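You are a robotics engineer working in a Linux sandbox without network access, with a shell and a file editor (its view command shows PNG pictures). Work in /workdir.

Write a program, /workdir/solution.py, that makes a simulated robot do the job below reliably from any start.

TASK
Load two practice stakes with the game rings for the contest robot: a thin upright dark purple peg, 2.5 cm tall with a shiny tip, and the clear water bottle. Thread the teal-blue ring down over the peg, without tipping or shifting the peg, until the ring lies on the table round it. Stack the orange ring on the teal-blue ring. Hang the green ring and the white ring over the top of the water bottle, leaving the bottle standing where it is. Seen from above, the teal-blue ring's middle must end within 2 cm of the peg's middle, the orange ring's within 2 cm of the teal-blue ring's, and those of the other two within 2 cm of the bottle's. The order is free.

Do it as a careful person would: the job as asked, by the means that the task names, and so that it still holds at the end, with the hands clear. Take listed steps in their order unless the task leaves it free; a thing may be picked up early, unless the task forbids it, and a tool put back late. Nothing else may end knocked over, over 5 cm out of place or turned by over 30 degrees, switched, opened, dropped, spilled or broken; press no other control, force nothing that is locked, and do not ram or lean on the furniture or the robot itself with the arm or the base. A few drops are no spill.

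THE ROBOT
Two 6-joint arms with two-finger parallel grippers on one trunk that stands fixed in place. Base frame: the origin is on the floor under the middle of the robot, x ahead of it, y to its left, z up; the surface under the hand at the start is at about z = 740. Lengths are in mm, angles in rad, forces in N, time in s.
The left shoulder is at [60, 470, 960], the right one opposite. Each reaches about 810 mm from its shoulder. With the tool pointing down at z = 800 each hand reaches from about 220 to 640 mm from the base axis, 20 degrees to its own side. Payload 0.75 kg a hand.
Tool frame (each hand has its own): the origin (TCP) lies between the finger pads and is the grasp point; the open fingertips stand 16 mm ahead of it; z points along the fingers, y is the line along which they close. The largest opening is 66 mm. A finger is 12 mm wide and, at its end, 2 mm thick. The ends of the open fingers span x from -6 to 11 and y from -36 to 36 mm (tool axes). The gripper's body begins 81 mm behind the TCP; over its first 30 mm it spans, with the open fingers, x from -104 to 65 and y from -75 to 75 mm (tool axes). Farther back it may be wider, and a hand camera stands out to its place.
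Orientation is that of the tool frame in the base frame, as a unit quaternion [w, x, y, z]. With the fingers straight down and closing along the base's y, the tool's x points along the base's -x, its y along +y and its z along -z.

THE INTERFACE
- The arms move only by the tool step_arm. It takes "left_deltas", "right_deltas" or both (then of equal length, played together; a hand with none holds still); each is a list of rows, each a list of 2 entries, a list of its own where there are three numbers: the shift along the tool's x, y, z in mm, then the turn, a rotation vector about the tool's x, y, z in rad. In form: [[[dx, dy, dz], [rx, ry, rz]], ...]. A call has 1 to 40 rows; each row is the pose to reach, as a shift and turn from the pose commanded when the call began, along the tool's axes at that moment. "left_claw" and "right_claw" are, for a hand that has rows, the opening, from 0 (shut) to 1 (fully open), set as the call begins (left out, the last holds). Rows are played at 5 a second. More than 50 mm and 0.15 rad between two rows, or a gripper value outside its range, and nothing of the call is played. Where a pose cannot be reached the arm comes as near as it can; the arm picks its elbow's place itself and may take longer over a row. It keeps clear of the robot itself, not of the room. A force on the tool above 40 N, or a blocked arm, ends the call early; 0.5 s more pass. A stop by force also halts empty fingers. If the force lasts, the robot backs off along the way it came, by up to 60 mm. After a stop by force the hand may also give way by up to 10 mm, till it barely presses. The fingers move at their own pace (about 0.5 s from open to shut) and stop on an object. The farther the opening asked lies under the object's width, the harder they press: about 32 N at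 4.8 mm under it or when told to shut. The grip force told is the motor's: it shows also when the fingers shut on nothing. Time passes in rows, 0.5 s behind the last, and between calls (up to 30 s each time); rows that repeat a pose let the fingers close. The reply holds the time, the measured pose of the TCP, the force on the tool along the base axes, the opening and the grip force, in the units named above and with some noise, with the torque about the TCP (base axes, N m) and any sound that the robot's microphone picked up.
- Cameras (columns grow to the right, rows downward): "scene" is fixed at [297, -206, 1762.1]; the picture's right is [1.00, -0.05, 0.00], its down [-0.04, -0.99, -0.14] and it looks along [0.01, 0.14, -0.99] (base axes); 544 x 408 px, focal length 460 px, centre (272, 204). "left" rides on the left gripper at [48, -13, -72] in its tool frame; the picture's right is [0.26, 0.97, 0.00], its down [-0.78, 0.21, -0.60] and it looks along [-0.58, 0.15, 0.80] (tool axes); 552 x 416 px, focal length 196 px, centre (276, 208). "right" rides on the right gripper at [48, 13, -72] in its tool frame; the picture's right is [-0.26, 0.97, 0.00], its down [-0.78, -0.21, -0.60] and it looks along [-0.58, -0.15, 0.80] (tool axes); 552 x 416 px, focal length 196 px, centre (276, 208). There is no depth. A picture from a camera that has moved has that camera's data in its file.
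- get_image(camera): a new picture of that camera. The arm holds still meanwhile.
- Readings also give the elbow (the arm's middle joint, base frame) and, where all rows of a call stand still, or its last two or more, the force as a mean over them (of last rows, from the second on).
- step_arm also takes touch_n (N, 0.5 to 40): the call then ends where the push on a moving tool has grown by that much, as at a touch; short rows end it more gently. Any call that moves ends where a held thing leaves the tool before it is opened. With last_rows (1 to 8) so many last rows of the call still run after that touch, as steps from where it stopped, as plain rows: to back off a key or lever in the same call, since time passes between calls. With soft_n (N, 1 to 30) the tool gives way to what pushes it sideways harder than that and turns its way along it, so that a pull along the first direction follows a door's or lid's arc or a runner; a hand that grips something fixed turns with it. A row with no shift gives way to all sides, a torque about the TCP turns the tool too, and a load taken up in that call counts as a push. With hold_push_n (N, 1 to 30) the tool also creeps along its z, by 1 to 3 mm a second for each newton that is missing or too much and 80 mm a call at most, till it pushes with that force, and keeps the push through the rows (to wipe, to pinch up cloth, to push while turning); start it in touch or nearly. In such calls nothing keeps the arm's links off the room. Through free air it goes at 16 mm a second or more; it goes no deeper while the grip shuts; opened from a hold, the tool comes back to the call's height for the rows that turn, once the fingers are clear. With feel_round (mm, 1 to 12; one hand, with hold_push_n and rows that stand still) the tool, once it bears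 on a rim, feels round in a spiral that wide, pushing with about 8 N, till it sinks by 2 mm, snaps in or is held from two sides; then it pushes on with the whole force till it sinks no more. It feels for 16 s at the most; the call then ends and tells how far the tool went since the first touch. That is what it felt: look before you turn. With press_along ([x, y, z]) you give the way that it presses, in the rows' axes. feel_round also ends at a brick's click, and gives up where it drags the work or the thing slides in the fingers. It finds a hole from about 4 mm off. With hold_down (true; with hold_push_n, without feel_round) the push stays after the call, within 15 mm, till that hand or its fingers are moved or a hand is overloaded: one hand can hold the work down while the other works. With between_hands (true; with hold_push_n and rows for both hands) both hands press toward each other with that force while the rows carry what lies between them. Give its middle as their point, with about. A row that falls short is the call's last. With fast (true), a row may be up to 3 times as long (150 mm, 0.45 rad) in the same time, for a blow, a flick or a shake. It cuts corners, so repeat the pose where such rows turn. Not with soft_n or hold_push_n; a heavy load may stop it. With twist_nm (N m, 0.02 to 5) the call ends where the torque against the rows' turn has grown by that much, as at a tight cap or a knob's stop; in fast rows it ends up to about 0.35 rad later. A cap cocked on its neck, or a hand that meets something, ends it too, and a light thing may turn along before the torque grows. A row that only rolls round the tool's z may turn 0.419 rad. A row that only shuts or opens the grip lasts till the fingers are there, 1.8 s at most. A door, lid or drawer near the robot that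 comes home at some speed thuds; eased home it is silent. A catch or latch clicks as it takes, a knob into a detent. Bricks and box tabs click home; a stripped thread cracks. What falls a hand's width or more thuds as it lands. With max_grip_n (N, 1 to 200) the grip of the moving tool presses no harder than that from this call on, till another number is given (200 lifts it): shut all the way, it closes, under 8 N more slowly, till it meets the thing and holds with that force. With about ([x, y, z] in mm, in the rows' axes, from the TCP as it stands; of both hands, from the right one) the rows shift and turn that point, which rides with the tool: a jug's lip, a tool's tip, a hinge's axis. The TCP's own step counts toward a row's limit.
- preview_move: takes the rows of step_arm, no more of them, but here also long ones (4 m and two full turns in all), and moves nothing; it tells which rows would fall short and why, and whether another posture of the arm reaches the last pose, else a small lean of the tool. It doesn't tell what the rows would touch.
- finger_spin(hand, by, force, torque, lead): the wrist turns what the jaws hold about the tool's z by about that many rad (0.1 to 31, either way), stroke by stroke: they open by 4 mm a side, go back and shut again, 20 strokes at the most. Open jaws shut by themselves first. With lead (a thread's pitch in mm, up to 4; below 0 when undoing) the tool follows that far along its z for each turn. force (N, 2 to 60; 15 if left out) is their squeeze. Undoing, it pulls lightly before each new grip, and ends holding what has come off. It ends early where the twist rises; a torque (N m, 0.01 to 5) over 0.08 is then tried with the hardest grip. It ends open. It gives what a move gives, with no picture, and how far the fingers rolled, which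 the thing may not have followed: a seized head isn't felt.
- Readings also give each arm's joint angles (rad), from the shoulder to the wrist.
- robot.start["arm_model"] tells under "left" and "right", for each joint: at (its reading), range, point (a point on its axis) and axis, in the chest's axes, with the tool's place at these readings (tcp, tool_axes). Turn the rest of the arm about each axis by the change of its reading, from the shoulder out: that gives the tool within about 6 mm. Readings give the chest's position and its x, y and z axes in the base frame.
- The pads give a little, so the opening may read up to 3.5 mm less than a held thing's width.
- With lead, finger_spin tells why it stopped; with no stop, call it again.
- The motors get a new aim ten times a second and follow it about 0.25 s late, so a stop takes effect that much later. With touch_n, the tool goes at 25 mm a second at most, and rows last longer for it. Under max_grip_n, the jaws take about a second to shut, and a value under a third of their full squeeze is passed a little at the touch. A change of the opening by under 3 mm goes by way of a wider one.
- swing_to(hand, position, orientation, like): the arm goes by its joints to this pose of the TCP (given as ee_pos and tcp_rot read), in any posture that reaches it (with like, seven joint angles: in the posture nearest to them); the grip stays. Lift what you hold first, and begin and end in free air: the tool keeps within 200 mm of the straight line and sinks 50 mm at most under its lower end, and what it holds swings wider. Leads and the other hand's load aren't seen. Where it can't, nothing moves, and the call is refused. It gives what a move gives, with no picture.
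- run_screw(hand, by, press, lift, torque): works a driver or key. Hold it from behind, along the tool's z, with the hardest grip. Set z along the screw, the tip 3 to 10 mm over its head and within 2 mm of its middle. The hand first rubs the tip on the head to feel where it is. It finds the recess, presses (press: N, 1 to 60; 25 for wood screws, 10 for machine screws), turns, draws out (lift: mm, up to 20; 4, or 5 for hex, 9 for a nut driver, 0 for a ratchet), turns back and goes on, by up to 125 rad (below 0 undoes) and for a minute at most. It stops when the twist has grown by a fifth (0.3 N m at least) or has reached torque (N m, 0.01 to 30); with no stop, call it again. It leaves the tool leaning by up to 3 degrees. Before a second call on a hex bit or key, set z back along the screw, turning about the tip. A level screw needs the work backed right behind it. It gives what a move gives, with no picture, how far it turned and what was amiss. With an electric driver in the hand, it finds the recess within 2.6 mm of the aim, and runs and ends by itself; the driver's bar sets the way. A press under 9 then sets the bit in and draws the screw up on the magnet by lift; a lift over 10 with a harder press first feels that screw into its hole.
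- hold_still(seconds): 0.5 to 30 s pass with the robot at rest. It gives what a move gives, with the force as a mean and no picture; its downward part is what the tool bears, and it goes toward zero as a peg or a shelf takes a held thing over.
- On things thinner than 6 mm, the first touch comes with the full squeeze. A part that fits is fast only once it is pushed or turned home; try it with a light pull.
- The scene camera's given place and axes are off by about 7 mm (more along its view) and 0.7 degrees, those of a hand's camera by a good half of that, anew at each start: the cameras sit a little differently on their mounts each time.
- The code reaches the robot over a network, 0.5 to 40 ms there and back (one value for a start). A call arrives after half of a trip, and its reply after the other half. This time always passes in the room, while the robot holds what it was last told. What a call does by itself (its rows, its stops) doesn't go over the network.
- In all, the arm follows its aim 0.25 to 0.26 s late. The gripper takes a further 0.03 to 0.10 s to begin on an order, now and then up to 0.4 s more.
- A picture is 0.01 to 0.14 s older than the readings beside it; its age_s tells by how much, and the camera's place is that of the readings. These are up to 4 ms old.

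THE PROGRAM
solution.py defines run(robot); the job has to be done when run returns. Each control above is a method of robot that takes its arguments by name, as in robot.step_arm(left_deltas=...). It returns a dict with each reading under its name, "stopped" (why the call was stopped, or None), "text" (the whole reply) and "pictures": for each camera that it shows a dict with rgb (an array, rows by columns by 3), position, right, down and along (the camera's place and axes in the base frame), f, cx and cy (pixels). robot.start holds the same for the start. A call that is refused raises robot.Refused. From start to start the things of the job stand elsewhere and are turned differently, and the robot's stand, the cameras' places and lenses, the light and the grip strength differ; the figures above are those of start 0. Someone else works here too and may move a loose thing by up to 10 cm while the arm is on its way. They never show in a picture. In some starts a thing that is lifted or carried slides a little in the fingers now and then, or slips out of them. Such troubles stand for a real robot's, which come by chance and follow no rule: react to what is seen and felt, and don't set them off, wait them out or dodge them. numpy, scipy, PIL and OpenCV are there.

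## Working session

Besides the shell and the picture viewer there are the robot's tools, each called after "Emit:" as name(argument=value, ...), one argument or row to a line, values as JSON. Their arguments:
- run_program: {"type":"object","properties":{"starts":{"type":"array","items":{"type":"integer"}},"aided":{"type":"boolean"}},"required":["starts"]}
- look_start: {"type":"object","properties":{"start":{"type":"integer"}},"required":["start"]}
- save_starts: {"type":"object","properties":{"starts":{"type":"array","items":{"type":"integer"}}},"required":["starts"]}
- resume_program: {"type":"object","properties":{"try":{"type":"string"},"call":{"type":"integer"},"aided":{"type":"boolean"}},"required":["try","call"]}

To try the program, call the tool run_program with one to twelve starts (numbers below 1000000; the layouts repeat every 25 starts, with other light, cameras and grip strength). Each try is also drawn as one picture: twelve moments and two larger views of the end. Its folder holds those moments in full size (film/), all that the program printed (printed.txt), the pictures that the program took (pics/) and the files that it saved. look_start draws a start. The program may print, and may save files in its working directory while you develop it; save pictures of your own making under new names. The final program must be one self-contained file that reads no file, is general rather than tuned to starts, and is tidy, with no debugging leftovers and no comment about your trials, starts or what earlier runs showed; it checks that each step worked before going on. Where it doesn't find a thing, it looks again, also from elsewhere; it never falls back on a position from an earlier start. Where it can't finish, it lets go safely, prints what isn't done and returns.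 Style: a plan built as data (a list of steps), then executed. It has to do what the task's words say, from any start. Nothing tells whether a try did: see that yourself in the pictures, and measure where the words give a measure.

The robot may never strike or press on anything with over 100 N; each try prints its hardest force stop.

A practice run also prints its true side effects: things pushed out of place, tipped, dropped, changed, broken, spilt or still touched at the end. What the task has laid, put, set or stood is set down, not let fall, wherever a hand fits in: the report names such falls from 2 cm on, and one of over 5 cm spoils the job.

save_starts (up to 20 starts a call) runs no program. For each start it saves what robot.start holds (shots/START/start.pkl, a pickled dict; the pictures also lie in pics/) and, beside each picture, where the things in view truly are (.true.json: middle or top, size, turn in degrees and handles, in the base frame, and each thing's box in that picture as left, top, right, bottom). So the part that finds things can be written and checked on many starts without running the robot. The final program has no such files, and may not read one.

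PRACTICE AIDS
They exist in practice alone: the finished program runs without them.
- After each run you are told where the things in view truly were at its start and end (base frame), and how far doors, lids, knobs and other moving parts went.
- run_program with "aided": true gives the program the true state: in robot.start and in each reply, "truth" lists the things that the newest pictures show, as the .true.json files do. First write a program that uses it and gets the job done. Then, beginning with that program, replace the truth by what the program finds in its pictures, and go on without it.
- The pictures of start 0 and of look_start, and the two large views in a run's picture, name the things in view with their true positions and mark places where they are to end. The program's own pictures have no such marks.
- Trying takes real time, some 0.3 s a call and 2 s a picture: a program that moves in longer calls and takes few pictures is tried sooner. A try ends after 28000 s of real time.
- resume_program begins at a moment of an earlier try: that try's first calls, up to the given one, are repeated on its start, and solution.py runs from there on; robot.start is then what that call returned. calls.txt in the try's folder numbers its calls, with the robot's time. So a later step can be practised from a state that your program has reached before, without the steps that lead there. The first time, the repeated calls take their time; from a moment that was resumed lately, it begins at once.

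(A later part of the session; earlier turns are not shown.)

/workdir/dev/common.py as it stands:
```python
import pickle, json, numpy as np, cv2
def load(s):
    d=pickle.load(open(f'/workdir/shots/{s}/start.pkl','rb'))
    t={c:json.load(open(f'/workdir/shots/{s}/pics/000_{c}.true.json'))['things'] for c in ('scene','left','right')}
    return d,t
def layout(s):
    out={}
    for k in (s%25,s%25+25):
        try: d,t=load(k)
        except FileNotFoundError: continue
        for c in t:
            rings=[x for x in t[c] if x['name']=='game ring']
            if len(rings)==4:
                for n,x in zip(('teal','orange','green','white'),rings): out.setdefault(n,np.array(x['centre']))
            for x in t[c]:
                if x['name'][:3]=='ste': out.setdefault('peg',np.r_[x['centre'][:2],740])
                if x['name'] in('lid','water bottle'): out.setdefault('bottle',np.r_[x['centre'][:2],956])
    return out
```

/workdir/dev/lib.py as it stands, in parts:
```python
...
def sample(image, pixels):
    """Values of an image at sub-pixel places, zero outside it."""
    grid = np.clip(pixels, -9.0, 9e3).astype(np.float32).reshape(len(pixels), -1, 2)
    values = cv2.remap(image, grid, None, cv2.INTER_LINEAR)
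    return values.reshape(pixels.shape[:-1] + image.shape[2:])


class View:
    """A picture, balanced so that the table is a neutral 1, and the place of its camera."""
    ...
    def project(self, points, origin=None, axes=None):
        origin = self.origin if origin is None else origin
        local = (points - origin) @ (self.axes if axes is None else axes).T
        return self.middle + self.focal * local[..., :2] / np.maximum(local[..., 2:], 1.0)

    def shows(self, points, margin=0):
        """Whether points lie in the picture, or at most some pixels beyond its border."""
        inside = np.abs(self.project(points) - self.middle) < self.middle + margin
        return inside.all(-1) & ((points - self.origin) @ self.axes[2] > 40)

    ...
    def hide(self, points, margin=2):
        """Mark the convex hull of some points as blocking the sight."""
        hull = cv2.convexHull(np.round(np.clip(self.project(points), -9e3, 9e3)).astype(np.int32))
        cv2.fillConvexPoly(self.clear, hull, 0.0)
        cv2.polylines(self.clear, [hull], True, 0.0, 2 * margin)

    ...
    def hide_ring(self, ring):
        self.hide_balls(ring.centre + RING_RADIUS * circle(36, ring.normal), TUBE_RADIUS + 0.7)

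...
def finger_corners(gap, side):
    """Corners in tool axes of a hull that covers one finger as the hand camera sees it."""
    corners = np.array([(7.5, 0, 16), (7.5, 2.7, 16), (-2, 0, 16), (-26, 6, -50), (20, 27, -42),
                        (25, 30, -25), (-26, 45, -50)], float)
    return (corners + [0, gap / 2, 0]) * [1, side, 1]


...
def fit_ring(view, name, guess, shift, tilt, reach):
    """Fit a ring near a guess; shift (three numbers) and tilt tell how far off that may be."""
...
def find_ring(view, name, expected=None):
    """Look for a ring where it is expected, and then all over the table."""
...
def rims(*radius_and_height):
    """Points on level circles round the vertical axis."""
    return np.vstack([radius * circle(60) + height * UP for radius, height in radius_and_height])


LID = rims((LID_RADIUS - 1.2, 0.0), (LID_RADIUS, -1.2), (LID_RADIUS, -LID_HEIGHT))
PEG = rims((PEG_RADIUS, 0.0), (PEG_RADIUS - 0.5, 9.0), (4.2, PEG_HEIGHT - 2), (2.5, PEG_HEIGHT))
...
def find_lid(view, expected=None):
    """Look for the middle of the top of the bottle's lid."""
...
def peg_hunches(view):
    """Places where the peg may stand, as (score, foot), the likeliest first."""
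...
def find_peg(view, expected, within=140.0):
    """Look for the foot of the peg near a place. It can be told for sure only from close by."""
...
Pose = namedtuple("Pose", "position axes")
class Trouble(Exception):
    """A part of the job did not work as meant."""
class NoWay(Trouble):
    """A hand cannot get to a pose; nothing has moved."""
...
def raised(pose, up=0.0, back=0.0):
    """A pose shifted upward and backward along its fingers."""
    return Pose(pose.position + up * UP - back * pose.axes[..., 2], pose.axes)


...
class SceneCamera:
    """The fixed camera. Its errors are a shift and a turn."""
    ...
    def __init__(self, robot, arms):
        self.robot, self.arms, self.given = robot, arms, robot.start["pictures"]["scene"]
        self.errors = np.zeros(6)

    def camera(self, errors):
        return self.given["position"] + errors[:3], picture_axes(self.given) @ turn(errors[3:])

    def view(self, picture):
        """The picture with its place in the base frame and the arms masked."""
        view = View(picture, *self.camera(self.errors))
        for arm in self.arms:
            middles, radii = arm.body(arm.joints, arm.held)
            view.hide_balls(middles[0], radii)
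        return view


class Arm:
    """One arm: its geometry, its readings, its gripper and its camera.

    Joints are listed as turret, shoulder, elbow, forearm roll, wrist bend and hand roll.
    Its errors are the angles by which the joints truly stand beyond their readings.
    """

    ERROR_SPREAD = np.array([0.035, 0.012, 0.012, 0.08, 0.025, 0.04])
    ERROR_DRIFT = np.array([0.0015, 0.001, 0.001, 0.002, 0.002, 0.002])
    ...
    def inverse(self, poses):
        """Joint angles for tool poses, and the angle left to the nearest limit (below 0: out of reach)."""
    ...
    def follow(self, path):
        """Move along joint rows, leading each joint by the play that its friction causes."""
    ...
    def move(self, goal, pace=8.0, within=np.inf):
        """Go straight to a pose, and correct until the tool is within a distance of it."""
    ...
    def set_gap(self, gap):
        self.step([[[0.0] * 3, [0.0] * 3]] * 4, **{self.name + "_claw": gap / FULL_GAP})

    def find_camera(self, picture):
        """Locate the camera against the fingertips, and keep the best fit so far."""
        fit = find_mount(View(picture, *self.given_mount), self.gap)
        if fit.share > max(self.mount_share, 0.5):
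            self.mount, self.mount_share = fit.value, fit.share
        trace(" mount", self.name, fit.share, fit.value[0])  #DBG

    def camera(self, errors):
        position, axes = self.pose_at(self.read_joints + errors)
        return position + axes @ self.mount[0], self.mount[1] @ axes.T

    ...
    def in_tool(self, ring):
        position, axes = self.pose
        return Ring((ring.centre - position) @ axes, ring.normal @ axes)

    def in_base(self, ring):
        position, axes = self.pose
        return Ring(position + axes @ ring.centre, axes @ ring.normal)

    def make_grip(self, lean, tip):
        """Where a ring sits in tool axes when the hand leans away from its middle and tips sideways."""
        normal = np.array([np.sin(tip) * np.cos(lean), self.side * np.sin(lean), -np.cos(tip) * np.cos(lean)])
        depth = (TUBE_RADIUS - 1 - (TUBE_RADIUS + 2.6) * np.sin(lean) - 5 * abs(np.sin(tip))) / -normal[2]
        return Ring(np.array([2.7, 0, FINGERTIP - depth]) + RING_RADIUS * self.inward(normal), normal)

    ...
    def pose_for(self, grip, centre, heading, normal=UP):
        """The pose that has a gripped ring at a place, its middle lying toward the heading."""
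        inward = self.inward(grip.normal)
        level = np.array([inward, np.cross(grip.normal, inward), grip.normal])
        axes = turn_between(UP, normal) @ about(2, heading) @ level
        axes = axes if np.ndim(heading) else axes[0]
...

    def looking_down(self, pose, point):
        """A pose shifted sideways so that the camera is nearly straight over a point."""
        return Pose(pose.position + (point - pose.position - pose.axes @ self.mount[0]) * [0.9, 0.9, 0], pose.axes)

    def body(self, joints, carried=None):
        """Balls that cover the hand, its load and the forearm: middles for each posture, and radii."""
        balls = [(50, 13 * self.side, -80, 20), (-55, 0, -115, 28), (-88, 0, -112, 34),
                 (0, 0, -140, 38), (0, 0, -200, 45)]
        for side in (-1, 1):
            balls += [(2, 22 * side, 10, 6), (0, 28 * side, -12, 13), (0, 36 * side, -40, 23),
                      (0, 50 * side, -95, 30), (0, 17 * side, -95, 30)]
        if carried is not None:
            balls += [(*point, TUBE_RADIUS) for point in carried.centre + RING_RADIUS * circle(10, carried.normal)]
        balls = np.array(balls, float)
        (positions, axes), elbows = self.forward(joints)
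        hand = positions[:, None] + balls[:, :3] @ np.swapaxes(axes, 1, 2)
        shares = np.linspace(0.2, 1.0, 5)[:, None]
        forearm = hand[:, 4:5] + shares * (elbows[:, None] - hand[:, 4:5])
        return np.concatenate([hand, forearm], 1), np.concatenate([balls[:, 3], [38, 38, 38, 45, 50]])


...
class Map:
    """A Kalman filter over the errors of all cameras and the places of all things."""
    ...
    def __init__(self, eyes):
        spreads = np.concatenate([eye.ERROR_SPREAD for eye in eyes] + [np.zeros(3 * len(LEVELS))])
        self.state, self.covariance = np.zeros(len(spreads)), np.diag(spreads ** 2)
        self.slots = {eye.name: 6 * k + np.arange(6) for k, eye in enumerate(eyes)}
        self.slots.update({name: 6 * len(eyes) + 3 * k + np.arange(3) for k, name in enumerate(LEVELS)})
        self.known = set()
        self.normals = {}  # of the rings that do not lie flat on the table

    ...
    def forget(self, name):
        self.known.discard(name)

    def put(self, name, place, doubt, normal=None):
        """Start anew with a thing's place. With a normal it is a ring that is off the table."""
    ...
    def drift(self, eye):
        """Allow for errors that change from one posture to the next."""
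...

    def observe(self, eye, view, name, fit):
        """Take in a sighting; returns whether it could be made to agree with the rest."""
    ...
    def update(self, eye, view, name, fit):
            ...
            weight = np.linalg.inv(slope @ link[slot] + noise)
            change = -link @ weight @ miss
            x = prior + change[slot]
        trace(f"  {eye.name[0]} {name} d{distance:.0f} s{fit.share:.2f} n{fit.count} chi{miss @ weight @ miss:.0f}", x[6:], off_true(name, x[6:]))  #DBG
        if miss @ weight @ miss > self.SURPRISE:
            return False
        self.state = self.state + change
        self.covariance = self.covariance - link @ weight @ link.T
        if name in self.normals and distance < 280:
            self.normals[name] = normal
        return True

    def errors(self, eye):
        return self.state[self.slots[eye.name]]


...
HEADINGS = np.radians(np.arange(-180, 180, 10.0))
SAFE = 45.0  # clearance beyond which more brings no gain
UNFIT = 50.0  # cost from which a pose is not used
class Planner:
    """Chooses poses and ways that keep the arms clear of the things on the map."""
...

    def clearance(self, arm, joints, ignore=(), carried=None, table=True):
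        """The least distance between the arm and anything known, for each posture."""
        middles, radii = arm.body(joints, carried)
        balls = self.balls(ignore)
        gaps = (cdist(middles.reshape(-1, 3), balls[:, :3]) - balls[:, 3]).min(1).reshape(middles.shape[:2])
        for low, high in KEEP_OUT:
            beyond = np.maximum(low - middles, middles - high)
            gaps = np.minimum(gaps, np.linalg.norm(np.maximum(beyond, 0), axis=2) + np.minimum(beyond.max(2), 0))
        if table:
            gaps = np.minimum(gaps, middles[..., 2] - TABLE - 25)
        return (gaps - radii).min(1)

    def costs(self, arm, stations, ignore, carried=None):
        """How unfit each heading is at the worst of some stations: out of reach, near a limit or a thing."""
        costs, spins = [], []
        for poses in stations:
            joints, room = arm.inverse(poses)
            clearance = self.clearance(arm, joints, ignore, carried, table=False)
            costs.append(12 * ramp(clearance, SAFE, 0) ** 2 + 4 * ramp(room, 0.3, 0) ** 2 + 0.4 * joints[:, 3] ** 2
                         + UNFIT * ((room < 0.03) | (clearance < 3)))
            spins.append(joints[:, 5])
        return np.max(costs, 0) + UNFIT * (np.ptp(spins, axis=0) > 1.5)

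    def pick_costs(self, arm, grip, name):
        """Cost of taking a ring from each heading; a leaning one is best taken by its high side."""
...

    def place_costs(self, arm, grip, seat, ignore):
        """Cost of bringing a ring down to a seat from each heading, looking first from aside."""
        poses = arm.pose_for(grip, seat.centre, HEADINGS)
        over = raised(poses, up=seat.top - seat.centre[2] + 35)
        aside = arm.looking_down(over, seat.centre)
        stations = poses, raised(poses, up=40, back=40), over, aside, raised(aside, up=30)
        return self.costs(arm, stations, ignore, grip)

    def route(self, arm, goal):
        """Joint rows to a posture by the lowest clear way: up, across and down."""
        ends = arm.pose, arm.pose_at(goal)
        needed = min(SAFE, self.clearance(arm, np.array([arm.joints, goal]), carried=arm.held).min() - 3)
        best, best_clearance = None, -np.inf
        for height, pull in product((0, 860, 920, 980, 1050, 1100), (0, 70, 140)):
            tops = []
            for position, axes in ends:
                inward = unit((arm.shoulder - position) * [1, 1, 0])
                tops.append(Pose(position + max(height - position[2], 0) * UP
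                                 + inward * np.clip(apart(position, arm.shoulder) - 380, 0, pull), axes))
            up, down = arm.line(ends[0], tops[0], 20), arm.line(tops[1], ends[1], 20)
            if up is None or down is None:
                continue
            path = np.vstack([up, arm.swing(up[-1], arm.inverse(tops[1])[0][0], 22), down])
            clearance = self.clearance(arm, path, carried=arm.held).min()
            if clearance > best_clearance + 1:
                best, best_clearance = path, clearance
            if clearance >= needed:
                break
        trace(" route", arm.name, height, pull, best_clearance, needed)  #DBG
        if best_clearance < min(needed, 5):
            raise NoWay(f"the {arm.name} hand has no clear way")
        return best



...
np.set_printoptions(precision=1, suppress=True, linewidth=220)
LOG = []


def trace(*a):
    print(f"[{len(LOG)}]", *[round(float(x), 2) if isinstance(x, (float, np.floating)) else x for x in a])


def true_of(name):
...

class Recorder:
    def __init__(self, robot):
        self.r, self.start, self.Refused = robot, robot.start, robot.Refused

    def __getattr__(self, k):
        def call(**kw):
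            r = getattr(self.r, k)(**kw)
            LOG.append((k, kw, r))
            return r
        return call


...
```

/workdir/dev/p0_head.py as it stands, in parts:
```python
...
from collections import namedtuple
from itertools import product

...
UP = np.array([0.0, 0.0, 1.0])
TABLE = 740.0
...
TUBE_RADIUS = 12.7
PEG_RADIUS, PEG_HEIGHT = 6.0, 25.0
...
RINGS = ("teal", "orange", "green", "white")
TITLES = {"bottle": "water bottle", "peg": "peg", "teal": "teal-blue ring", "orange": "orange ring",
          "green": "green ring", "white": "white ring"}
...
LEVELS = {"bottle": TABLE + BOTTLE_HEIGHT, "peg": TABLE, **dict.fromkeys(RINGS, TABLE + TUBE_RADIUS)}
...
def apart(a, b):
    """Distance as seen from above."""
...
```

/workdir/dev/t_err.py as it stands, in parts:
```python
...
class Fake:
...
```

```bash
cd /workdir/dev; python - <<'EOF'
s=open('p2_arm.py').read()
a=s.index('    def looking_down'); b=s.index('    def body(self')
s=s[:a]+s[b:]
s=s.replace('''    def view(self, picture):
        """The hand camera's picture with its place in the base frame and the fingers masked."""
        view = View(picture, *self.camera(self.errors))
        position, axes = self.pose
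        for side in (-1, 1):
            view.hide(position + finger_corners(self.gap, side) @ axes.T)
        return view
''','''    def view(self, picture):
        """The hand camera's picture with its place in the base frame and the fingers masked."""
        view = View(picture, *self.camera(self.errors))
        position, axes = self.pose
        for side in (-1, 1):
            view.hide(position + finger_corners(self.gap, side) @ axes.T)
        return view

    def in_sight(self, poses, points):
        """For each of some poses, the share of some points that the camera sees past the hand and its load."""
        view = self.view(self.robot.start["pictures"][self.name])
        if self.held is not None:
            view.hide_ring(self.in_base(self.held))
        position, axes = self.pose
        from_here = position + (points - poses.position[:, None]) @ poses.axes @ axes.T
        return sample(view.clear, view.project(from_here)).mean(1)
''')
open('p2_arm.py','w').write(s)

s=open('p3_room.py').read()
s=s.replace('''        self.known = set()
''','''        self.eyes, self.known = eyes, set()
''')
s=s.replace('''        if name in self.normals and distance < 280:
            self.normals[name] = normal
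        return True

    def errors(self, eye):
        return self.state[self.slots[eye.name]]
''','''        for each in self.eyes:
            each.errors = self.state[self.slots[each.name]]
        if name in self.normals and distance < 280:
            self.normals[name] = normal
        return True
''')
s=s.replace('''        if table:
            gaps = np.minimum(gaps, middles[..., 2] - TABLE - 25)
        return''','''        above_clutter = middles[..., 2] - TABLE - CLUTTER_HEIGHT
        gaps = np.minimum(gaps, np.where(at_work & (radii < 25), np.inf, above_clutter))
        return''')
s=s.replace('''carried=None, table=True):
        """The least distance between the arm and anything known, for each posture."""''','''carried=None, at_work=False):
        """The least distance between the arm and anything known, for each posture.

        At work, the fingers and their load may come down to the table.
        """''')
s=s.replace('carried, table=False)','carried, at_work=True)')
s=s.replace('SAFE = 45.0','CLUTTER_HEIGHT = 25.0\nSAFE = 45.0')
a=s.index('    def place_costs'); b=s.index('    def route')
s=s[:a]+'''    def place_costs(self, arm, grip, seat):
        """Cost of bringing a ring down to a seat from each heading."""
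        poses = arm.pose_for(grip, seat.centre, HEADINGS)
        stations = poses, raised(poses, up=40, back=40), raised(poses, up=seat.depth + 35)
        return self.costs(arm, stations, seat.touches, grip)

    def vantages(self, arm, name, pose):
        """Poses at and round a given one from which the hand camera sees a thing, the best first."""
        steps = np.arange(-140.0, 141.0, 20.0)
        shifts = np.stack(np.meshgrid(steps, steps, [0.0, 45.0, 90.0]), -1).reshape(-1, 3)
        poses = Pose(pose.position + shifts, np.tile(pose.axes, (len(shifts), 1, 1)))
        shape = {"peg": 12 * UP + rims((24, 0)), "bottle": rims((24, 0), (24, -20))}.get(name, rims((50, 0), (25, 0)))
        costs = (self.costs(arm, [poses], [], arm.held) + np.linalg.norm(shifts, axis=1) / 20
                 + 30 * (1 - arm.in_sight(poses, self.things[name] + shape)))
        while costs.min() < UNFIT:
            best = costs.argmin()
            yield Pose(poses.position[best], pose.axes)
            costs[np.linalg.norm(shifts - shifts[best], axis=1) < 90] = UNFIT

'''+s[b:]
open('p3_room.py','w').write(s)

s=open('dbg.py').read()
s=s.replace('''class Recorder''','''def off_true(name, place):
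    t = true_of(name) if LOG else None
    if not isinstance(t, tuple): return ""
    return f"off {place - t[0] + {'peg': 12.5, 'bottle': -6.5}.get(name, 0.3) * UP}" + (f" tilt {t[1]}" if t[1] else "")


class Recorder''')
s=s.replace('''    print(f"[{len(LOG)}]", *[round(float(x), 2) if isinstance(x, (float, np.floating)) else x for x in a])''',
'''    print(f"[{len(LOG)}]", *[round(float(x), 2) if isinstance(x, (float, np.floating)) else x for x in a], file=TRACE, flush=True)''')
s=s.replace('LOG = []','LOG = []\nimport sys\nTRACE = open("trace.txt", "w") if __name__ != "lib" else sys.stdout')
open('dbg.py','w').write(s)
EOF
cat > p4_job.py <<'EOF'


# ------------------------------------------------------------------------------ the job

Step = namedtuple("Step", "ring stake after")
PLAN = [Step("teal", "peg", after=None),
        Step("orange", "peg", after="teal"),
        Step("green", "bottle", after=None),
        Step("white", "bottle", after=None)]

# Where a ring's middle is let go, how far under the stake's top that is, the thing that is
# watched on the way down, and the things that the hand may come close to there.
Seat = namedtuple("Seat", "centre depth guide touches")

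ROUNDS = 3
TRIES = 2  # of a step in each round
PARKED = np.array([0.0, -0.45, 1.75, 0.0, 1.8, 0.0])
LEANS, TIPS = (0.42, 0.55, 0.66), (0.0, 0.25, -0.25, 0.5)
PICK_GAP, RELEASE_GAP = 42.0, 31.0
HELD_GAPS = (19.0, 30.0)
HANG_DEPTH = 36.0  # under the lid's top: the inner finger just clears the bottle's shoulder
CENTRED = 14.0
SURVEY = {"left": [(330, 150), (470, 120), (450, 330), (290, 340)],
          "right": [(330, -120), (470, -120), (450, -330), (290, -340)]}


class Job:
    def __init__(self, robot):
        self.robot = robot
        readings = dict(robot.start)
        self.arms = [Arm(robot, name, readings) for name in ("left", "right")]
        self.scene = SceneCamera(robot, self.arms)
        self.things = Map([self.scene, *self.arms])
        self.planner = Planner(self.things)
        self.loads = {"peg": [], "bottle": []}  # the rings on each stake, from the bottom up
        self.carried = None  # the name of the ring in a hand
        self.hunches = []  # places where the peg may stand
        self.spots = []  # places where a ring has lain, and so could lie again

    # Looking

    def look(self, eye, picture=None):
        """Take a picture into the map, near things first; returns the names of those that it shows."""
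        if picture is None:
            picture = self.robot.get_image(camera=eye.name)["pictures"][eye.name]
        if eye in self.arms and eye.held is None and eye.mount_share < 0.9:
            eye.find_camera(picture)
        view = eye.view(picture)
        if eye in self.arms and eye.held is not None:
            self.see_held(eye, view)
        self.things.drift(eye)
        rings = sorted(set(RINGS) - {self.carried},
                       key=lambda name: (-self.things[name][2] if name in self.things else 0, name))
        seen = set()
        for name in ("bottle", *rings, "peg"):
            fit = self.sight(view, name)
            if fit is not None and self.things.observe(eye, view, name, fit):
                seen.add(name)
                if name == "bottle":
                    view.hide(fit.value + LID)
                elif name in RINGS:
                    view.hide_ring(fit.value)
                view.origin, view.axes = eye.camera(eye.errors)
        trace(" look", eye.name, sorted(seen), np.degrees(eye.errors) if eye in self.arms else eye.errors * [1, 1, 1, 57, 57, 57])  #DBG
        return seen

    def sight(self, view, name):
        known = name in self.things
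        if name == "bottle":
            return find_lid(view, self.things[name] if known else None)
        if name in RINGS:
            return find_ring(view, name, self.things.ring(name) if known else None)
        if not known:
            self.hunches += peg_hunches(view)[:4]
            return None
        foot = self.things[name]
        plain = not self.loads[name] and sample(view.clear, view.project(foot + PEG)[None]).min() > 0.9
        return find_peg(view, foot, 140.0 if plain else 15.0)

    def see_held(self, arm, view):
        """Measure how the ring sits in the fingers now, and mask it."""
        if not HELD_GAPS[0] < arm.gap < HELD_GAPS[1]:
            raise Trouble(f"the {TITLES[self.carried]} is no longer between the fingers")
        fit = fit_ring(view, self.carried, arm.in_base(arm.held), (10, 10, 10), 0.25, 7.0)
        trace(" held", fit.share, fit.count, arm.in_tool(fit.value).centre, arm.in_tool(fit.value).normal * 57.3, off_true(self.carried, fit.value.centre), "gap", arm.gap)  #DBG
        if fit.share < 0.5:
            raise Trouble(f"the {TITLES[self.carried]} does not sit in the fingers as it should")
        arm.held = arm.in_tool(fit.value)
        view.hide_ring(fit.value)

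    def seek(self, arm, name, pose, looks=4):
        """Get a close sight of a thing from a pose or, failing that, from round about it."""
        for vantage in islice(self.planner.vantages(arm, name, pose), looks):
            try:
                self.travel(arm, vantage)
            except NoWay:
                continue
            if name in self.look(arm):
                return
        self.things.forget(name)
        raise Trouble(f"the {TITLES[name]} is not to be seen where it was")

    def locate(self, name):
        """Make sure that a thing is on the map: by the fixed camera, else by a sweep of the hands."""
        if self.is_found(name):
            return
        self.overlook()
        for arm in self.arms:
            for x, y in SURVEY[arm.name]:
                if self.is_found(name):
                    return
                try:
                    self.travel(arm, self.watching(arm, np.array([x, y, LEVELS["bottle"] + 70])))
                except NoWay:
                    continue
                self.look(arm)
        if not self.is_found(name):
            raise Trouble(f"the {TITLES[name]} is nowhere to be seen")

    def is_found(self, name):
        """Whether a thing is on the map. The peg gets there by a close look at its likeliest places."""
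        for _ in range(2):
            if name != "peg" or name in self.things or not self.hunches:
                break
            scores, feet = (np.array(column) for column in zip(*self.hunches))
            votes = (cdist(feet, feet) < 35) @ scores ** 2 + scores ** 2
            foot = feet[votes.argmax()]
            trace(" hunch", foot, votes.max(), off_true("peg", foot))  #DBG
            if votes.max() < 0.03:
                break
            self.hunches = [item for item in self.hunches if apart(item[1], foot) > 35]
            self.things.put(name, foot, 15.0)
            arm = min(self.arms, key=lambda arm: apart(arm.shoulder, foot))
            try:
                self.seek(arm, name, self.watching(arm, foot + 110 * UP), looks=2)
            except Trouble as trouble:
                print(trouble)
        return name in self.things

    def watching(self, arm, point):
        """A handy pose with the fingers near a point and the camera looking down."""
        poses = arm.pose_for(arm.make_grip(LEANS[0], 0.1), point, HEADINGS)
        best = self.planner.costs(arm, [poses], []).argmin()
        return Pose(poses.position[best], poses.axes[best])

    def overlook(self):
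        """Take both arms out of the way and look with the fixed camera."""
        for arm in self.arms:
            self.park(arm)
        return self.look(self.scene)

    # Moving

    def park(self, arm):
        if np.abs(arm.joints - PARKED).max() > 0.25:
            arm.follow(self.planner.route(arm, PARKED))

    def travel(self, arm, pose):
        for other in self.arms:
            if other is not arm:
                self.park(other)
        joints, room = arm.inverse(pose)
        if room[0] <= 0:
            raise NoWay(f"the {arm.name} hand cannot reach {np.round(pose.position)}")
        arm.follow(self.planner.route(arm, joints[0]))

    def best_heading(self, costs, what):
        if costs.min() >= UNFIT:
            raise Trouble(f"the hand has no room to {what}")
        return HEADINGS[costs.argmin()]

    def choose(self, name, seats):
        """The cheapest way to take a ring to one of some seats, as cost, hand, grip and seat."""
        options = []
        for arm, lean, tip in product(self.arms, LEANS, TIPS):
            grip = arm.make_grip(lean, tip)
            cost = self.planner.pick_costs(arm, grip, name).min() + 3 * abs(tip) + 12 * (lean - LEANS[0])
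            options += [(cost + self.planner.place_costs(arm, grip, seat).min(), arm, grip, seat) for seat in seats]
        return min(options, key=lambda option: option[0])

    def pick(self, arm, name, grip):
        arm.set_gap(PICK_GAP)
        for _ in range(3):
            ring = self.things.ring(name)
            heading = self.best_heading(self.planner.pick_costs(arm, grip, name), f"take the {TITLES[name]}")
            self.seek(arm, name, raised(arm.pose_for(grip, ring.centre, heading, ring.normal), up=70, back=40))
            if apart(self.things[name], ring.centre) < 20:
                break
        for back in (40, 8, 0):
            ring = self.things.ring(name)
            pose = raised(arm.pose_for(grip, ring.centre, heading, ring.normal), back=back)
            arm.move(pose, within=3.0)
            if name not in self.look(arm) or np.linalg.norm(self.things[name] - ring.centre) > 10:
                raise Trouble(f"the {TITLES[name]} is no longer where the hand was going")
        ring = self.things.ring(name)
        arm.set_gap(0)
        if not HELD_GAPS[0] < arm.gap < HELD_GAPS[1]:
            arm.set_gap(PICK_GAP)
            raise Trouble(f"the fingers missed the {TITLES[name]}")
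        if name not in self.things.normals:
            self.spots.append(ring.centre)
        self.things.forget(name)
        self.carried, arm.held = name, grip
        arm.move(raised(arm.pose, up=LEVELS[name] + 65 - min(ring.centre[2], LEVELS[name])))
        self.look(arm)

    def seat_on(self, stake):
        """Where the next ring on a stake is let go."""
        below = self.loads[stake]
        guide = below[-1] if below and stake == "peg" else stake
        top = self.things[stake][2] + (PEG_HEIGHT if stake == "peg" else 0.0)
        if below:
            height = self.things[below[-1]][2] + 2 * TUBE_RADIUS + 1.5
        else:
            height = top - HANG_DEPTH if stake == "bottle" else TABLE + TUBE_RADIUS + 1.0
        return Seat(np.append(self.things[guide][:2], height), top - height, guide, [stake, *below])

    def table_seats(self, name):
        return [Seat(spot + UP, 0.0, None, [name]) for spot in self.spots]

    def bring(self, arm, stake):
        """Carry the ring to a stake and down over it, watching the stake all the way."""
        for _ in range(3):
            seat = self.seat_on(stake)
            heading = self.best_heading(self.planner.place_costs(arm, arm.held, seat), f"load the {TITLES[stake]}")
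            self.seek(arm, seat.guide, raised(arm.pose_for(arm.held, seat.centre, heading), up=seat.depth + 35))
            if apart(self.seat_on(stake).centre, seat.centre) < 15 and self.thread(arm, stake, heading):
                return
        raise Trouble(f"the ring does not get in line with the {TITLES[stake]}")

    def thread(self, arm, stake, heading):
        """Lower the ring in stages; returns False, with the ring clear again, if it is out of line."""
        seat = self.seat_on(stake)
        ups = sorted({seat.depth + 35, seat.depth + 16, max(seat.depth - 4, 0.0), 0.0}, reverse=True)
        for up in ups:
            centre = seat.centre + up * UP
            if stake == "bottle":  # leave the inner finger its share of the room
                centre = centre - 2.5 * np.array([np.cos(heading), np.sin(heading), 0.0])
            arm.move(arm.pose_for(arm.held, centre, heading), within=2.0)
            if up == ups[0]:
                continue
            seen = self.look(arm)
            seat = self.seat_on(stake)
            ring = arm.in_base(arm.held)
            trace(" thread", up, ring.centre - seat.centre, ring.normal * 57.3, true_of(self.carried), true_of(stake))  #DBG
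            in_the_hole = stake != "bottle" or up > seat.depth or stake in seen
            if apart(ring.centre, seat.centre) > 8 or ring.normal[2] < np.cos(0.2) or not in_the_hole:
                arm.move(raised(arm.pose, up=ups[0] - up))
                return False
        return True

    def let_go(self, arm, on_table):
        """Open the fingers a little and draw them out along their own line."""
        name, ring = self.carried, arm.in_base(arm.held)
        arm.set_gap(RELEASE_GAP)
        self.carried = arm.held = None
        self.things.put(name, ring.centre, 8.0, None if on_table else UP)
        arm.move(raised(arm.pose, back=35), pace=6.0)

    def set_down(self, arm, seats):
        """Lay the carried ring on the table at the handiest of some seats."""
        seat = min(seats, key=lambda seat: self.planner.place_costs(arm, arm.held, seat).min())
        heading = self.best_heading(self.planner.place_costs(arm, arm.held, seat), "lay the ring down")
        pose = arm.pose_for(arm.held, seat.centre, heading)
        self.travel(arm, raised(pose, up=65))
        arm.move(pose, within=3.0)
        self.let_go(arm, on_table=True)

    def recover(self):
        """After trouble: lay down what is still held, and look at the table anew."""
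        for arm in self.arms:
            if arm.held is not None and arm.gap < HELD_GAPS[0] / 2:
                self.carried = arm.held = None
            if np.abs(arm.joints - PARKED).max() > 0.25:
                arm.move(raised(arm.pose, back=30) if arm.held is None else raised(arm.pose, up=30))
            if arm.held is not None:
                self.set_down(arm, self.table_seats(self.carried))
        self.overlook()

    # The steps

    def holds(self, step):
        """Whether the map has a ring where its step wants it."""
        if step.ring not in self.things or step.stake not in self.things:
            return False
        ring, stake = self.things[step.ring], self.things[step.stake]
        if step.stake == "bottle":
            return apart(ring, stake) < CENTRED and -90 < ring[2] - stake[2] < 5
        if step.after is None:
            return apart(ring, stake) < CENTRED and ring[2] < TABLE + TUBE_RADIUS + 5
        return (step.after in self.loads[step.stake] and apart(ring, self.things[step.after]) < CENTRED
                and abs(ring[2] - TABLE - 3 * TUBE_RADIUS) < 7)

    def review(self):
        """Bring the list of loaded rings in line with the map."""
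        for step in PLAN:
            load = self.loads[step.stake]
            if self.holds(step) and step.ring not in load:
                load.append(step.ring)
            elif not self.holds(step) and step.ring in load:
                load.remove(step.ring)

    def is_done(self, step):
        return step.ring in self.loads[step.stake]

    def do(self, step):
        self.locate(step.stake)
        self.locate(step.ring)
        cost, arm, grip, seat = self.choose(step.ring, [self.seat_on(step.stake)])
        trace("STEP", step, arm.name, cost, grip.normal * 57.3)  #DBG
        if cost >= UNFIT:
            raise Trouble(f"no hand can take the {TITLES[step.ring]} to the {TITLES[step.stake]}")
        self.pick(arm, step.ring, grip)
        self.bring(arm, step.stake)
        self.let_go(arm, on_table=step.stake == "peg" and step.after is None)
        self.seek(arm, step.ring, raised(arm.pose, up=50))
        trace("LEFT", true_of(step.ring), true_of(step.stake))  #DBG
        if not self.holds(step):
            raise Trouble(f"the {TITLES[step.ring]} did not stay on the {TITLES[step.stake]}")

    def attempt(self, action, *arguments):
        """Carry out an action; after trouble, tell it and get the hands free again."""
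        for action, arguments in ((action, arguments), (self.recover, ()), (self.recover, ())):
            try:
                action(*arguments)
                break
            except Trouble as trouble:
                print("Trouble:", trouble)
                trace("TROUBLE", trouble)  #DBG
        self.review()


def run(robot):
    job = Job(robot)
    for eye in (job.scene, *job.arms):
        job.look(eye, robot.start["pictures"][eye.name])
    job.attempt(job.overlook)
    for _ in range(ROUNDS):
        for step in PLAN:
            for _ in range(TRIES):
                if not job.is_done(step) and step.after in (None, *job.loads[step.stake]):
                    job.attempt(job.do, step)
        job.attempt(job.overlook)
        if all(map(job.is_done, PLAN)):
            print("All four rings are on their stakes.")
            return
    for step in PLAN:
        if not job.is_done(step):
            print(f"Not done: the {TITLES[step.ring]} is not on the {TITLES[step.stake]}.")
EOF
sed -i 's/from itertools import product/from itertools import islice, product/' p0_head.py; ./build.sh
cat > t_start.py <<'EOF'
import sys,time; sys.path.insert(0,'/workdir/dev')
from common import *
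import lib; from lib import *
from t_err import Fake
lib.trace=lambda *a:None
t0=time.time()
for s in range(40):
    d,t=load(s); L=layout(s); job=Job(Fake(d))
    for eye in (job.scene,*job.arms): job.look(eye,d['pictures'][eye.name])
    line=f'{s:2}'
    for n in ('bottle',*RINGS): line+=f' {n[0]} '+(f'{apart(job.things[n],L[n]):3.0f}' if n in job.things else '  -')
    if job.hunches and 'peg' in L:
        sc,ft=(np.array(c) for c in zip(*job.hunches)); v=(cdist(ft,ft)<35)@sc**2+sc**2; e=apart(ft,L['peg'])
        line+=f' peg {e[v.argmax()]:3.0f} v{v.max():.2f} true v{v[e<35].max(initial=0):.2f} rival{v[e>=35].max(initial=0):.2f}'
    print(line,np.degrees(job.arms[0].errors),np.degrees(job.arms[1].errors))
print(time.time()-t0)
EOF
python t_start.py
```

```text
 0 b   8 t   8 o   7 g   8 w   6 peg   5 v0.35 true v0.35 rival0.29 [ 0.1  0.  -0.  -0.2 -0.2 -0.1] [ 1.1  0.2  0.2 -1.6  0.6 -2.3]
 1 b   2 t   4 o   3 g   2 w   2 peg  12 v0.11 true v0.11 rival0.07 [-0.3  0.3  0.4  1.7  1.2  1. ] [ 1.5  0.5  0.3 -4.9  0.5 -2.2]
 2 b   6 t   6 o   6 g   4 w   3 peg   7 v0.31 true v0.31 rival0.10 [ 1.  -0.  -0.1  0.3 -0.6 -2.6] [ 0.1 -0.1 -0.  -1.3  0.7 -0.2]
 3 b   4 t   3 o   5 g   4 w   4 peg   8 v0.60 true v0.60 rival0.06 [-0.6  0.1  0.2  1.   0.8  1.5] [ 0.4 -0.1 -0.1  0.4 -0.4 -2.4]
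 4 b   - t   5 o   3 g   7 w   5 peg   9 v0.94 true v0.94 rival0.06 [-0.5 -0.  -0.  -0.5 -0.1  1.1] [ 0.6  0.1  0.1 -0.4  0.1 -1.1]
 5 b   9 t   9 o   9 g  11 w   9 peg  13 v0.33 true v0.33 rival0.15 [ 0.4  0.1  0.1  3.7 -0.1 -0.5] [0. 0. 0. 0. 0. 0.]
 6 b   7 t  12 o  10 g  13 w  11 peg  22 v0.82 true v0.82 rival0.27 [ 0.5  0.1  0.1 -4.2 -0.1 -1.5] [ 1.  -0.1 -0.1  0.3 -0.6 -1.5]
 7 b   1 t   4 o   4 g   3 w   4 peg  14 v0.98 true v0.98 rival0.15 [ 1.9 -0.3 -0.3 -7.5 -0.8 -1.8] [-0.3  0.1 -0.  -0.3 -0.7  1.7]
 8 b   5 t   2 o   5 g  13 w   9 peg  11 v0.22 true v0.22 rival0.13 [ 2.   0.3  0.2 -0.8  0.  -4. ] [-1.6  0.2 -0.1  0.2 -0.5  4.4]
 9 b  10 t  11 o   9 g  16 w  12 peg   8 v0.35 true v0.35 rival0.14 [-0.1  0.2  0.3  1.3  0.8  0.9] [-1.   0.1  0.1 -1.3  0.5  1.8]
10 b   7 t   8 o   7 g   8 w   8 peg  16 v0.28 true v0.28 rival0.03 [-0.5  0.1  0.2  1.8  0.7  1.2] [-0.5  0.   0.2  1.3  0.8  0.2]
11 b  11 t   9 o   9 g   6 w   8 peg 289 v0.54 true v0.39 rival0.54 [ 0.5 -0.1 -0.1 -2.8 -0.7  0.4] [-0.3 -0.   0.1  2.3  0.3 -1.5]
12 b   3 t   6 o   6 g   7 w   6 peg   6 v0.50 true v0.50 rival0.03 [0.4 0.2 0.2 0.2 0.9 0.1] [-0.3 -0.   0.  -0.1  0.3 -0.8]
13 b  10 t   9 o   8 g   9 w   9 peg   8 v0.42 true v0.42 rival0.09 [ 0.6 -0.   0.  -1.8 -0.1  0.7] [-0.2 -0.1  0.  -1.2  0.2 -1. ]
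14 b   4 t   5 o   4 g   3 w   1 peg   9 v0.39 true v0.39 rival0.24 [ 0.2 -0.1 -0.1  2.4 -0.5 -0.2] [-1.2 -0.  -0.1  3.9 -0.6  3.2]
15 b   9 t   9 o   8 g  14 w  11 peg  11 v0.32 true v0.32 rival0.17 [-0.9  0.2  0.1  0.4  0.1  2.1] [-1.1 -0.  -0.   1.7 -0.   1.3]
16 b  11 t  14 o  15 g  14 w  12 peg  26 v0.53 true v0.53 rival0.34 [ 1.  -0.1 -0.3 -1.8 -2.  -1.4] [-0.3 -0.3 -0.2  3.4  0.2  1. ]
17 b   5 t   6 o   5 g   7 w   5 peg   7 v0.61 true v0.61 rival0.04 [ 0.6  0.1  0.1 -3.2  0.3 -1.2] [-0.  -0.3 -0.3  3.2 -1.1  0.6]
18 b   3 t   6 o   5 g   3 w   4 peg  12 v0.72 true v0.72 rival0.03 [-0.3 -0.2 -0.2 -1.2 -0.5  0.5] [ 0.6  0.1 -0.1 -0.2 -0.8 -0.1]
19 b   8 t  12 o   9 g   6 w   6 [ 1.7  0.1  0.  -3.  -0.2 -3.1] [-0.7 -0.1  0.  -0.3  0.6  0.9]
20 b   8 t  12 o  10 g  12 w  10 peg  12 v0.27 true v0.27 rival0.25 [ 1.2 -0.1 -0.1 -3.5 -0.6 -0.9] [-0.2  0.4  0.3 -0.9  0.9  0.3]
21 b   4 t   2 o   3 g   5 w   5 peg   5 v0.13 true v0.13 rival0.07 [ 0.1 -0.  -0.  -2.5 -0.4 -0.1] [-0.2 -0.1 -0.1 -0.8 -0.2  0.2]
22 b  10 t  13 o  11 g   9 w  10 peg  15 v0.35 true v0.35 rival0.22 [ 0.7  0.2  0.  -0.2 -0.5 -1. ] [-0.2  0.2  0.1 -0.8 -0.  -0.6]
23 b   9 t  11 o   9 g   9 w   7 [-1.3  0.2  0.1  5.8  0.3  1.5] [-0.4 -0.1 -0.  -0.6  0.1  1.2]
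24 b   5 t   9 o   3 g   7 w   5 peg   3 v0.20 true v0.20 rival0.07 [ 1.1  0.1  0.  -2.4 -0.5 -1.6] [ 0.   0.1 -0.1  2.9 -1.2  0.4]
25 b   7 t   7 o   8 g  10 w   7 peg   6 v0.39 true v0.39 rival0.16 [ 0.1 -0.  -0.   0.1 -0.4  0.4] [ 1.1  0.3  0.2 -1.6  0.5 -1.9]
26 b   7 t   8 o   7 g   6 w   7 peg   7 v0.52 true v0.52 rival0.06 [-0.4  0.3  0.3  1.5  0.7  0.8] [ 0.8  0.4  0.4 -4.8  1.2 -3.3]
27 b   2 t   2 o   5 g   4 w   2 peg   8 v0.53 true v0.53 rival0.07 [ 1.3  0.1 -0.   0.3 -0.5 -2.6] [ 0.6  0.1 -0.  -1.8  0.3 -0.2]
28 b   4 t   7 o   7 g   6 w   5 peg   5 v0.76 true v0.76 rival0.09 [-0.7  0.2  0.2  0.7  0.6  1.8] [ 0.6 -0.  -0.   0.7 -0.1 -2.1]
29 b   6 t   7 o   5 g   7 w   6 peg   6 v0.36 true v0.36 rival0.25 [ 0.2 -0.1 -0.1 -0.9 -0.4  1.9] [ 0.3 -0.1 -0.  -0.5  0.3 -1.5]
30 b   8 t   9 o   6 g   8 w   8 peg   9 v0.52 true v0.52 rival0.17 [ 0.5  0.1  0.1  2.8  0.2 -0.4] [-0.5 -0.1 -0.  -1.1  0.2  2. ]
31 b   8 t  14 o  12 g  12 w  11 peg  11 v0.43 true v0.43 rival0.13 [ 0.8 -0.  -0.  -4.8 -0.4 -1. ] [ 0.9 -0.  -0.1  0.1 -0.6 -1.6]
32 b   6 t   7 o   7 g   4 w   5 peg  24 v0.90 true v0.90 rival0.05 [ 1.6 -0.2 -0.2 -7.9 -0.9 -1.7] [-0.6  0.   0.   0.6 -0.2  1.8]
33 b   5 t   6 o   5 g   7 w   7 peg  20 v0.55 true v0.55 rival0.06 [ 1.7  0.   0.  -1.5  0.1 -3.5] [-1.6 -0.3 -0.1  1.   0.4  5.4]
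34 b  12 t  13 o  12 g  15 w  14 peg  12 v0.33 true v0.33 rival0.16 [-0.4  0.1  0.1  0.9  0.5  0.9] [-1.4  0.2  0.2 -1.6  1.2  2.2]
35 b   2 t   2 o   2 g   2 w   2 peg  11 v0.82 true v0.82 rival0.07 [-0.7  0.3  0.3  1.4  0.5  1.4] [-0.6 -0.1  0.2  1.5  1.3  0.3]
36 b   8 t   4 o   4 g   9 w   7 peg   8 v0.64 true v0.64 rival0.03 [ 0.4 -0.2 -0.1 -3.3 -0.   0.4] [-0.   0.2  0.1  3.4  0.2 -0.7]
37 b   1 t   5 o   5 g   4 w   4 peg   5 v0.74 true v0.74 rival0.28 [0.1 0.2 0.3 0.3 1.  0.2] [-0.3 -0.   0.   0.2  0.7 -0.5]
38 b   1 t   2 o   3 g   1 w   1 peg   7 v0.24 true v0.24 rival0.07 [ 0.1  0.1  0.1 -2.1  0.5 -0.2] [ 0.4 -0.1  0.  -0.7  0.4 -0.5]
39 b   3 t   6 o   5 g   3 w   0 peg   7 v0.52 true v0.52 rival0.22 [ 0.1 -0.1 -0.1  2.8 -0.5 -0.1] [-1.3 -0.2 -0.1  3.9 -0.5  2.8]
43.954004526138306
```

Emit:
run_program(
  starts=[7],
  aided=true,
)

```text
start 7: the program ran to its end; ended at 1190 s after 671 calls; force stops 0; side effects: none; picture: runs/007_start7/film.png
truly, at the start (base frame, mm): game ring middle [487.0, 309.0, 753.0], turned -95.0 degrees; side table top [560.0, 20.0, 740.0], turned -90.0 degrees; game ring middle [252.0, 218.0, 753.0], turned 102.0 degrees; game ring middle [420.0, -311.0, 753.0], turned 53.0 degrees; water bottle middle [507.0, -102.0, 846.0], turned -27.0 degrees; game ring middle [287.0, -101.0, 753.0], turned 18.0 degrees; stepped spacer stack middle [373.0, 68.0, 752.0], turned -90.0 degrees; lid middle [507.0, -102.0, 950.0], turned -27.0 degrees; build log middle [400.0, 480.0, 746.0], turned -90.0 degrees
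truly, at the end (base frame, mm): game ring middle [373.0, 69.0, 753.0], turned -154.0 degrees; game ring middle [372.0, 71.0, 779.0], turned 22.0 degrees; game ring middle [419.0, -312.0, 753.0], turned 177.0 degrees; water bottle middle [507.0, -102.0, 846.0], turned -27.0 degrees; game ring middle [286.0, -102.0, 753.0], turned 61.0 degrees; stepped spacer stack middle [373.0, 68.0, 752.0], turned -90.0 degrees; outlet tester middle [296.0, -491.0, 753.0], turned -60.0 degrees; sponge middle [407.0, -470.0, 756.0]; build log middle [400.0, 480.0, 746.0], turned -90.0 degrees; vice jaw middle [190.0, 750.0, 810.0], slid to 0.0 (shut 0.0, open 80.0); lift stick middle [426.0, -713.0, 797.0], turned to -0.0 degrees (shut -24.0, open 24.0)
truly, parts that move: vice jaw slides from 0 (shut) to 80 (open) mm: 0 at the start, 0 to 0 on the way, 0 at the end; lift stick turns from -24 (shut) to 24 (open) degrees: -0 at the start, -0 to -0 on the way, -0 at the end; desk lamp switch slides from 0 (shut) to 2 (open) mm: -0 at the start, -0 to -0 on the way, -0 at the end; surface cleaner trigger turns from 0 (shut) to 20 (open) degrees: -0 at the start, -0 to -0 on the way, -0 at the end
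Trouble: the ring does not get in line with the water bottle
Trouble: the right hand stays 7 mm off its aim
Trouble: the ring does not get in line with the water bottle
Trouble: the ring does not get in line with the water bottle
Trouble: the ring does not get in line with the water bottle
Trouble: the ring does not get in line with the water bottle
Trouble: the ring does not get in line with the water bottle
Trouble: the ring does not get in line with the water bottle
Trouble: the ring does not get in line with the water bottle
Trouble: the ring does not get in line with the water bottle
Trouble: the ring does not get in line with the water bottle
Trouble: the ring does not get in line with the water bottle
Not done: the green ring is not on the water bottle.
Not done: the white ring is not on the water bottle.
```

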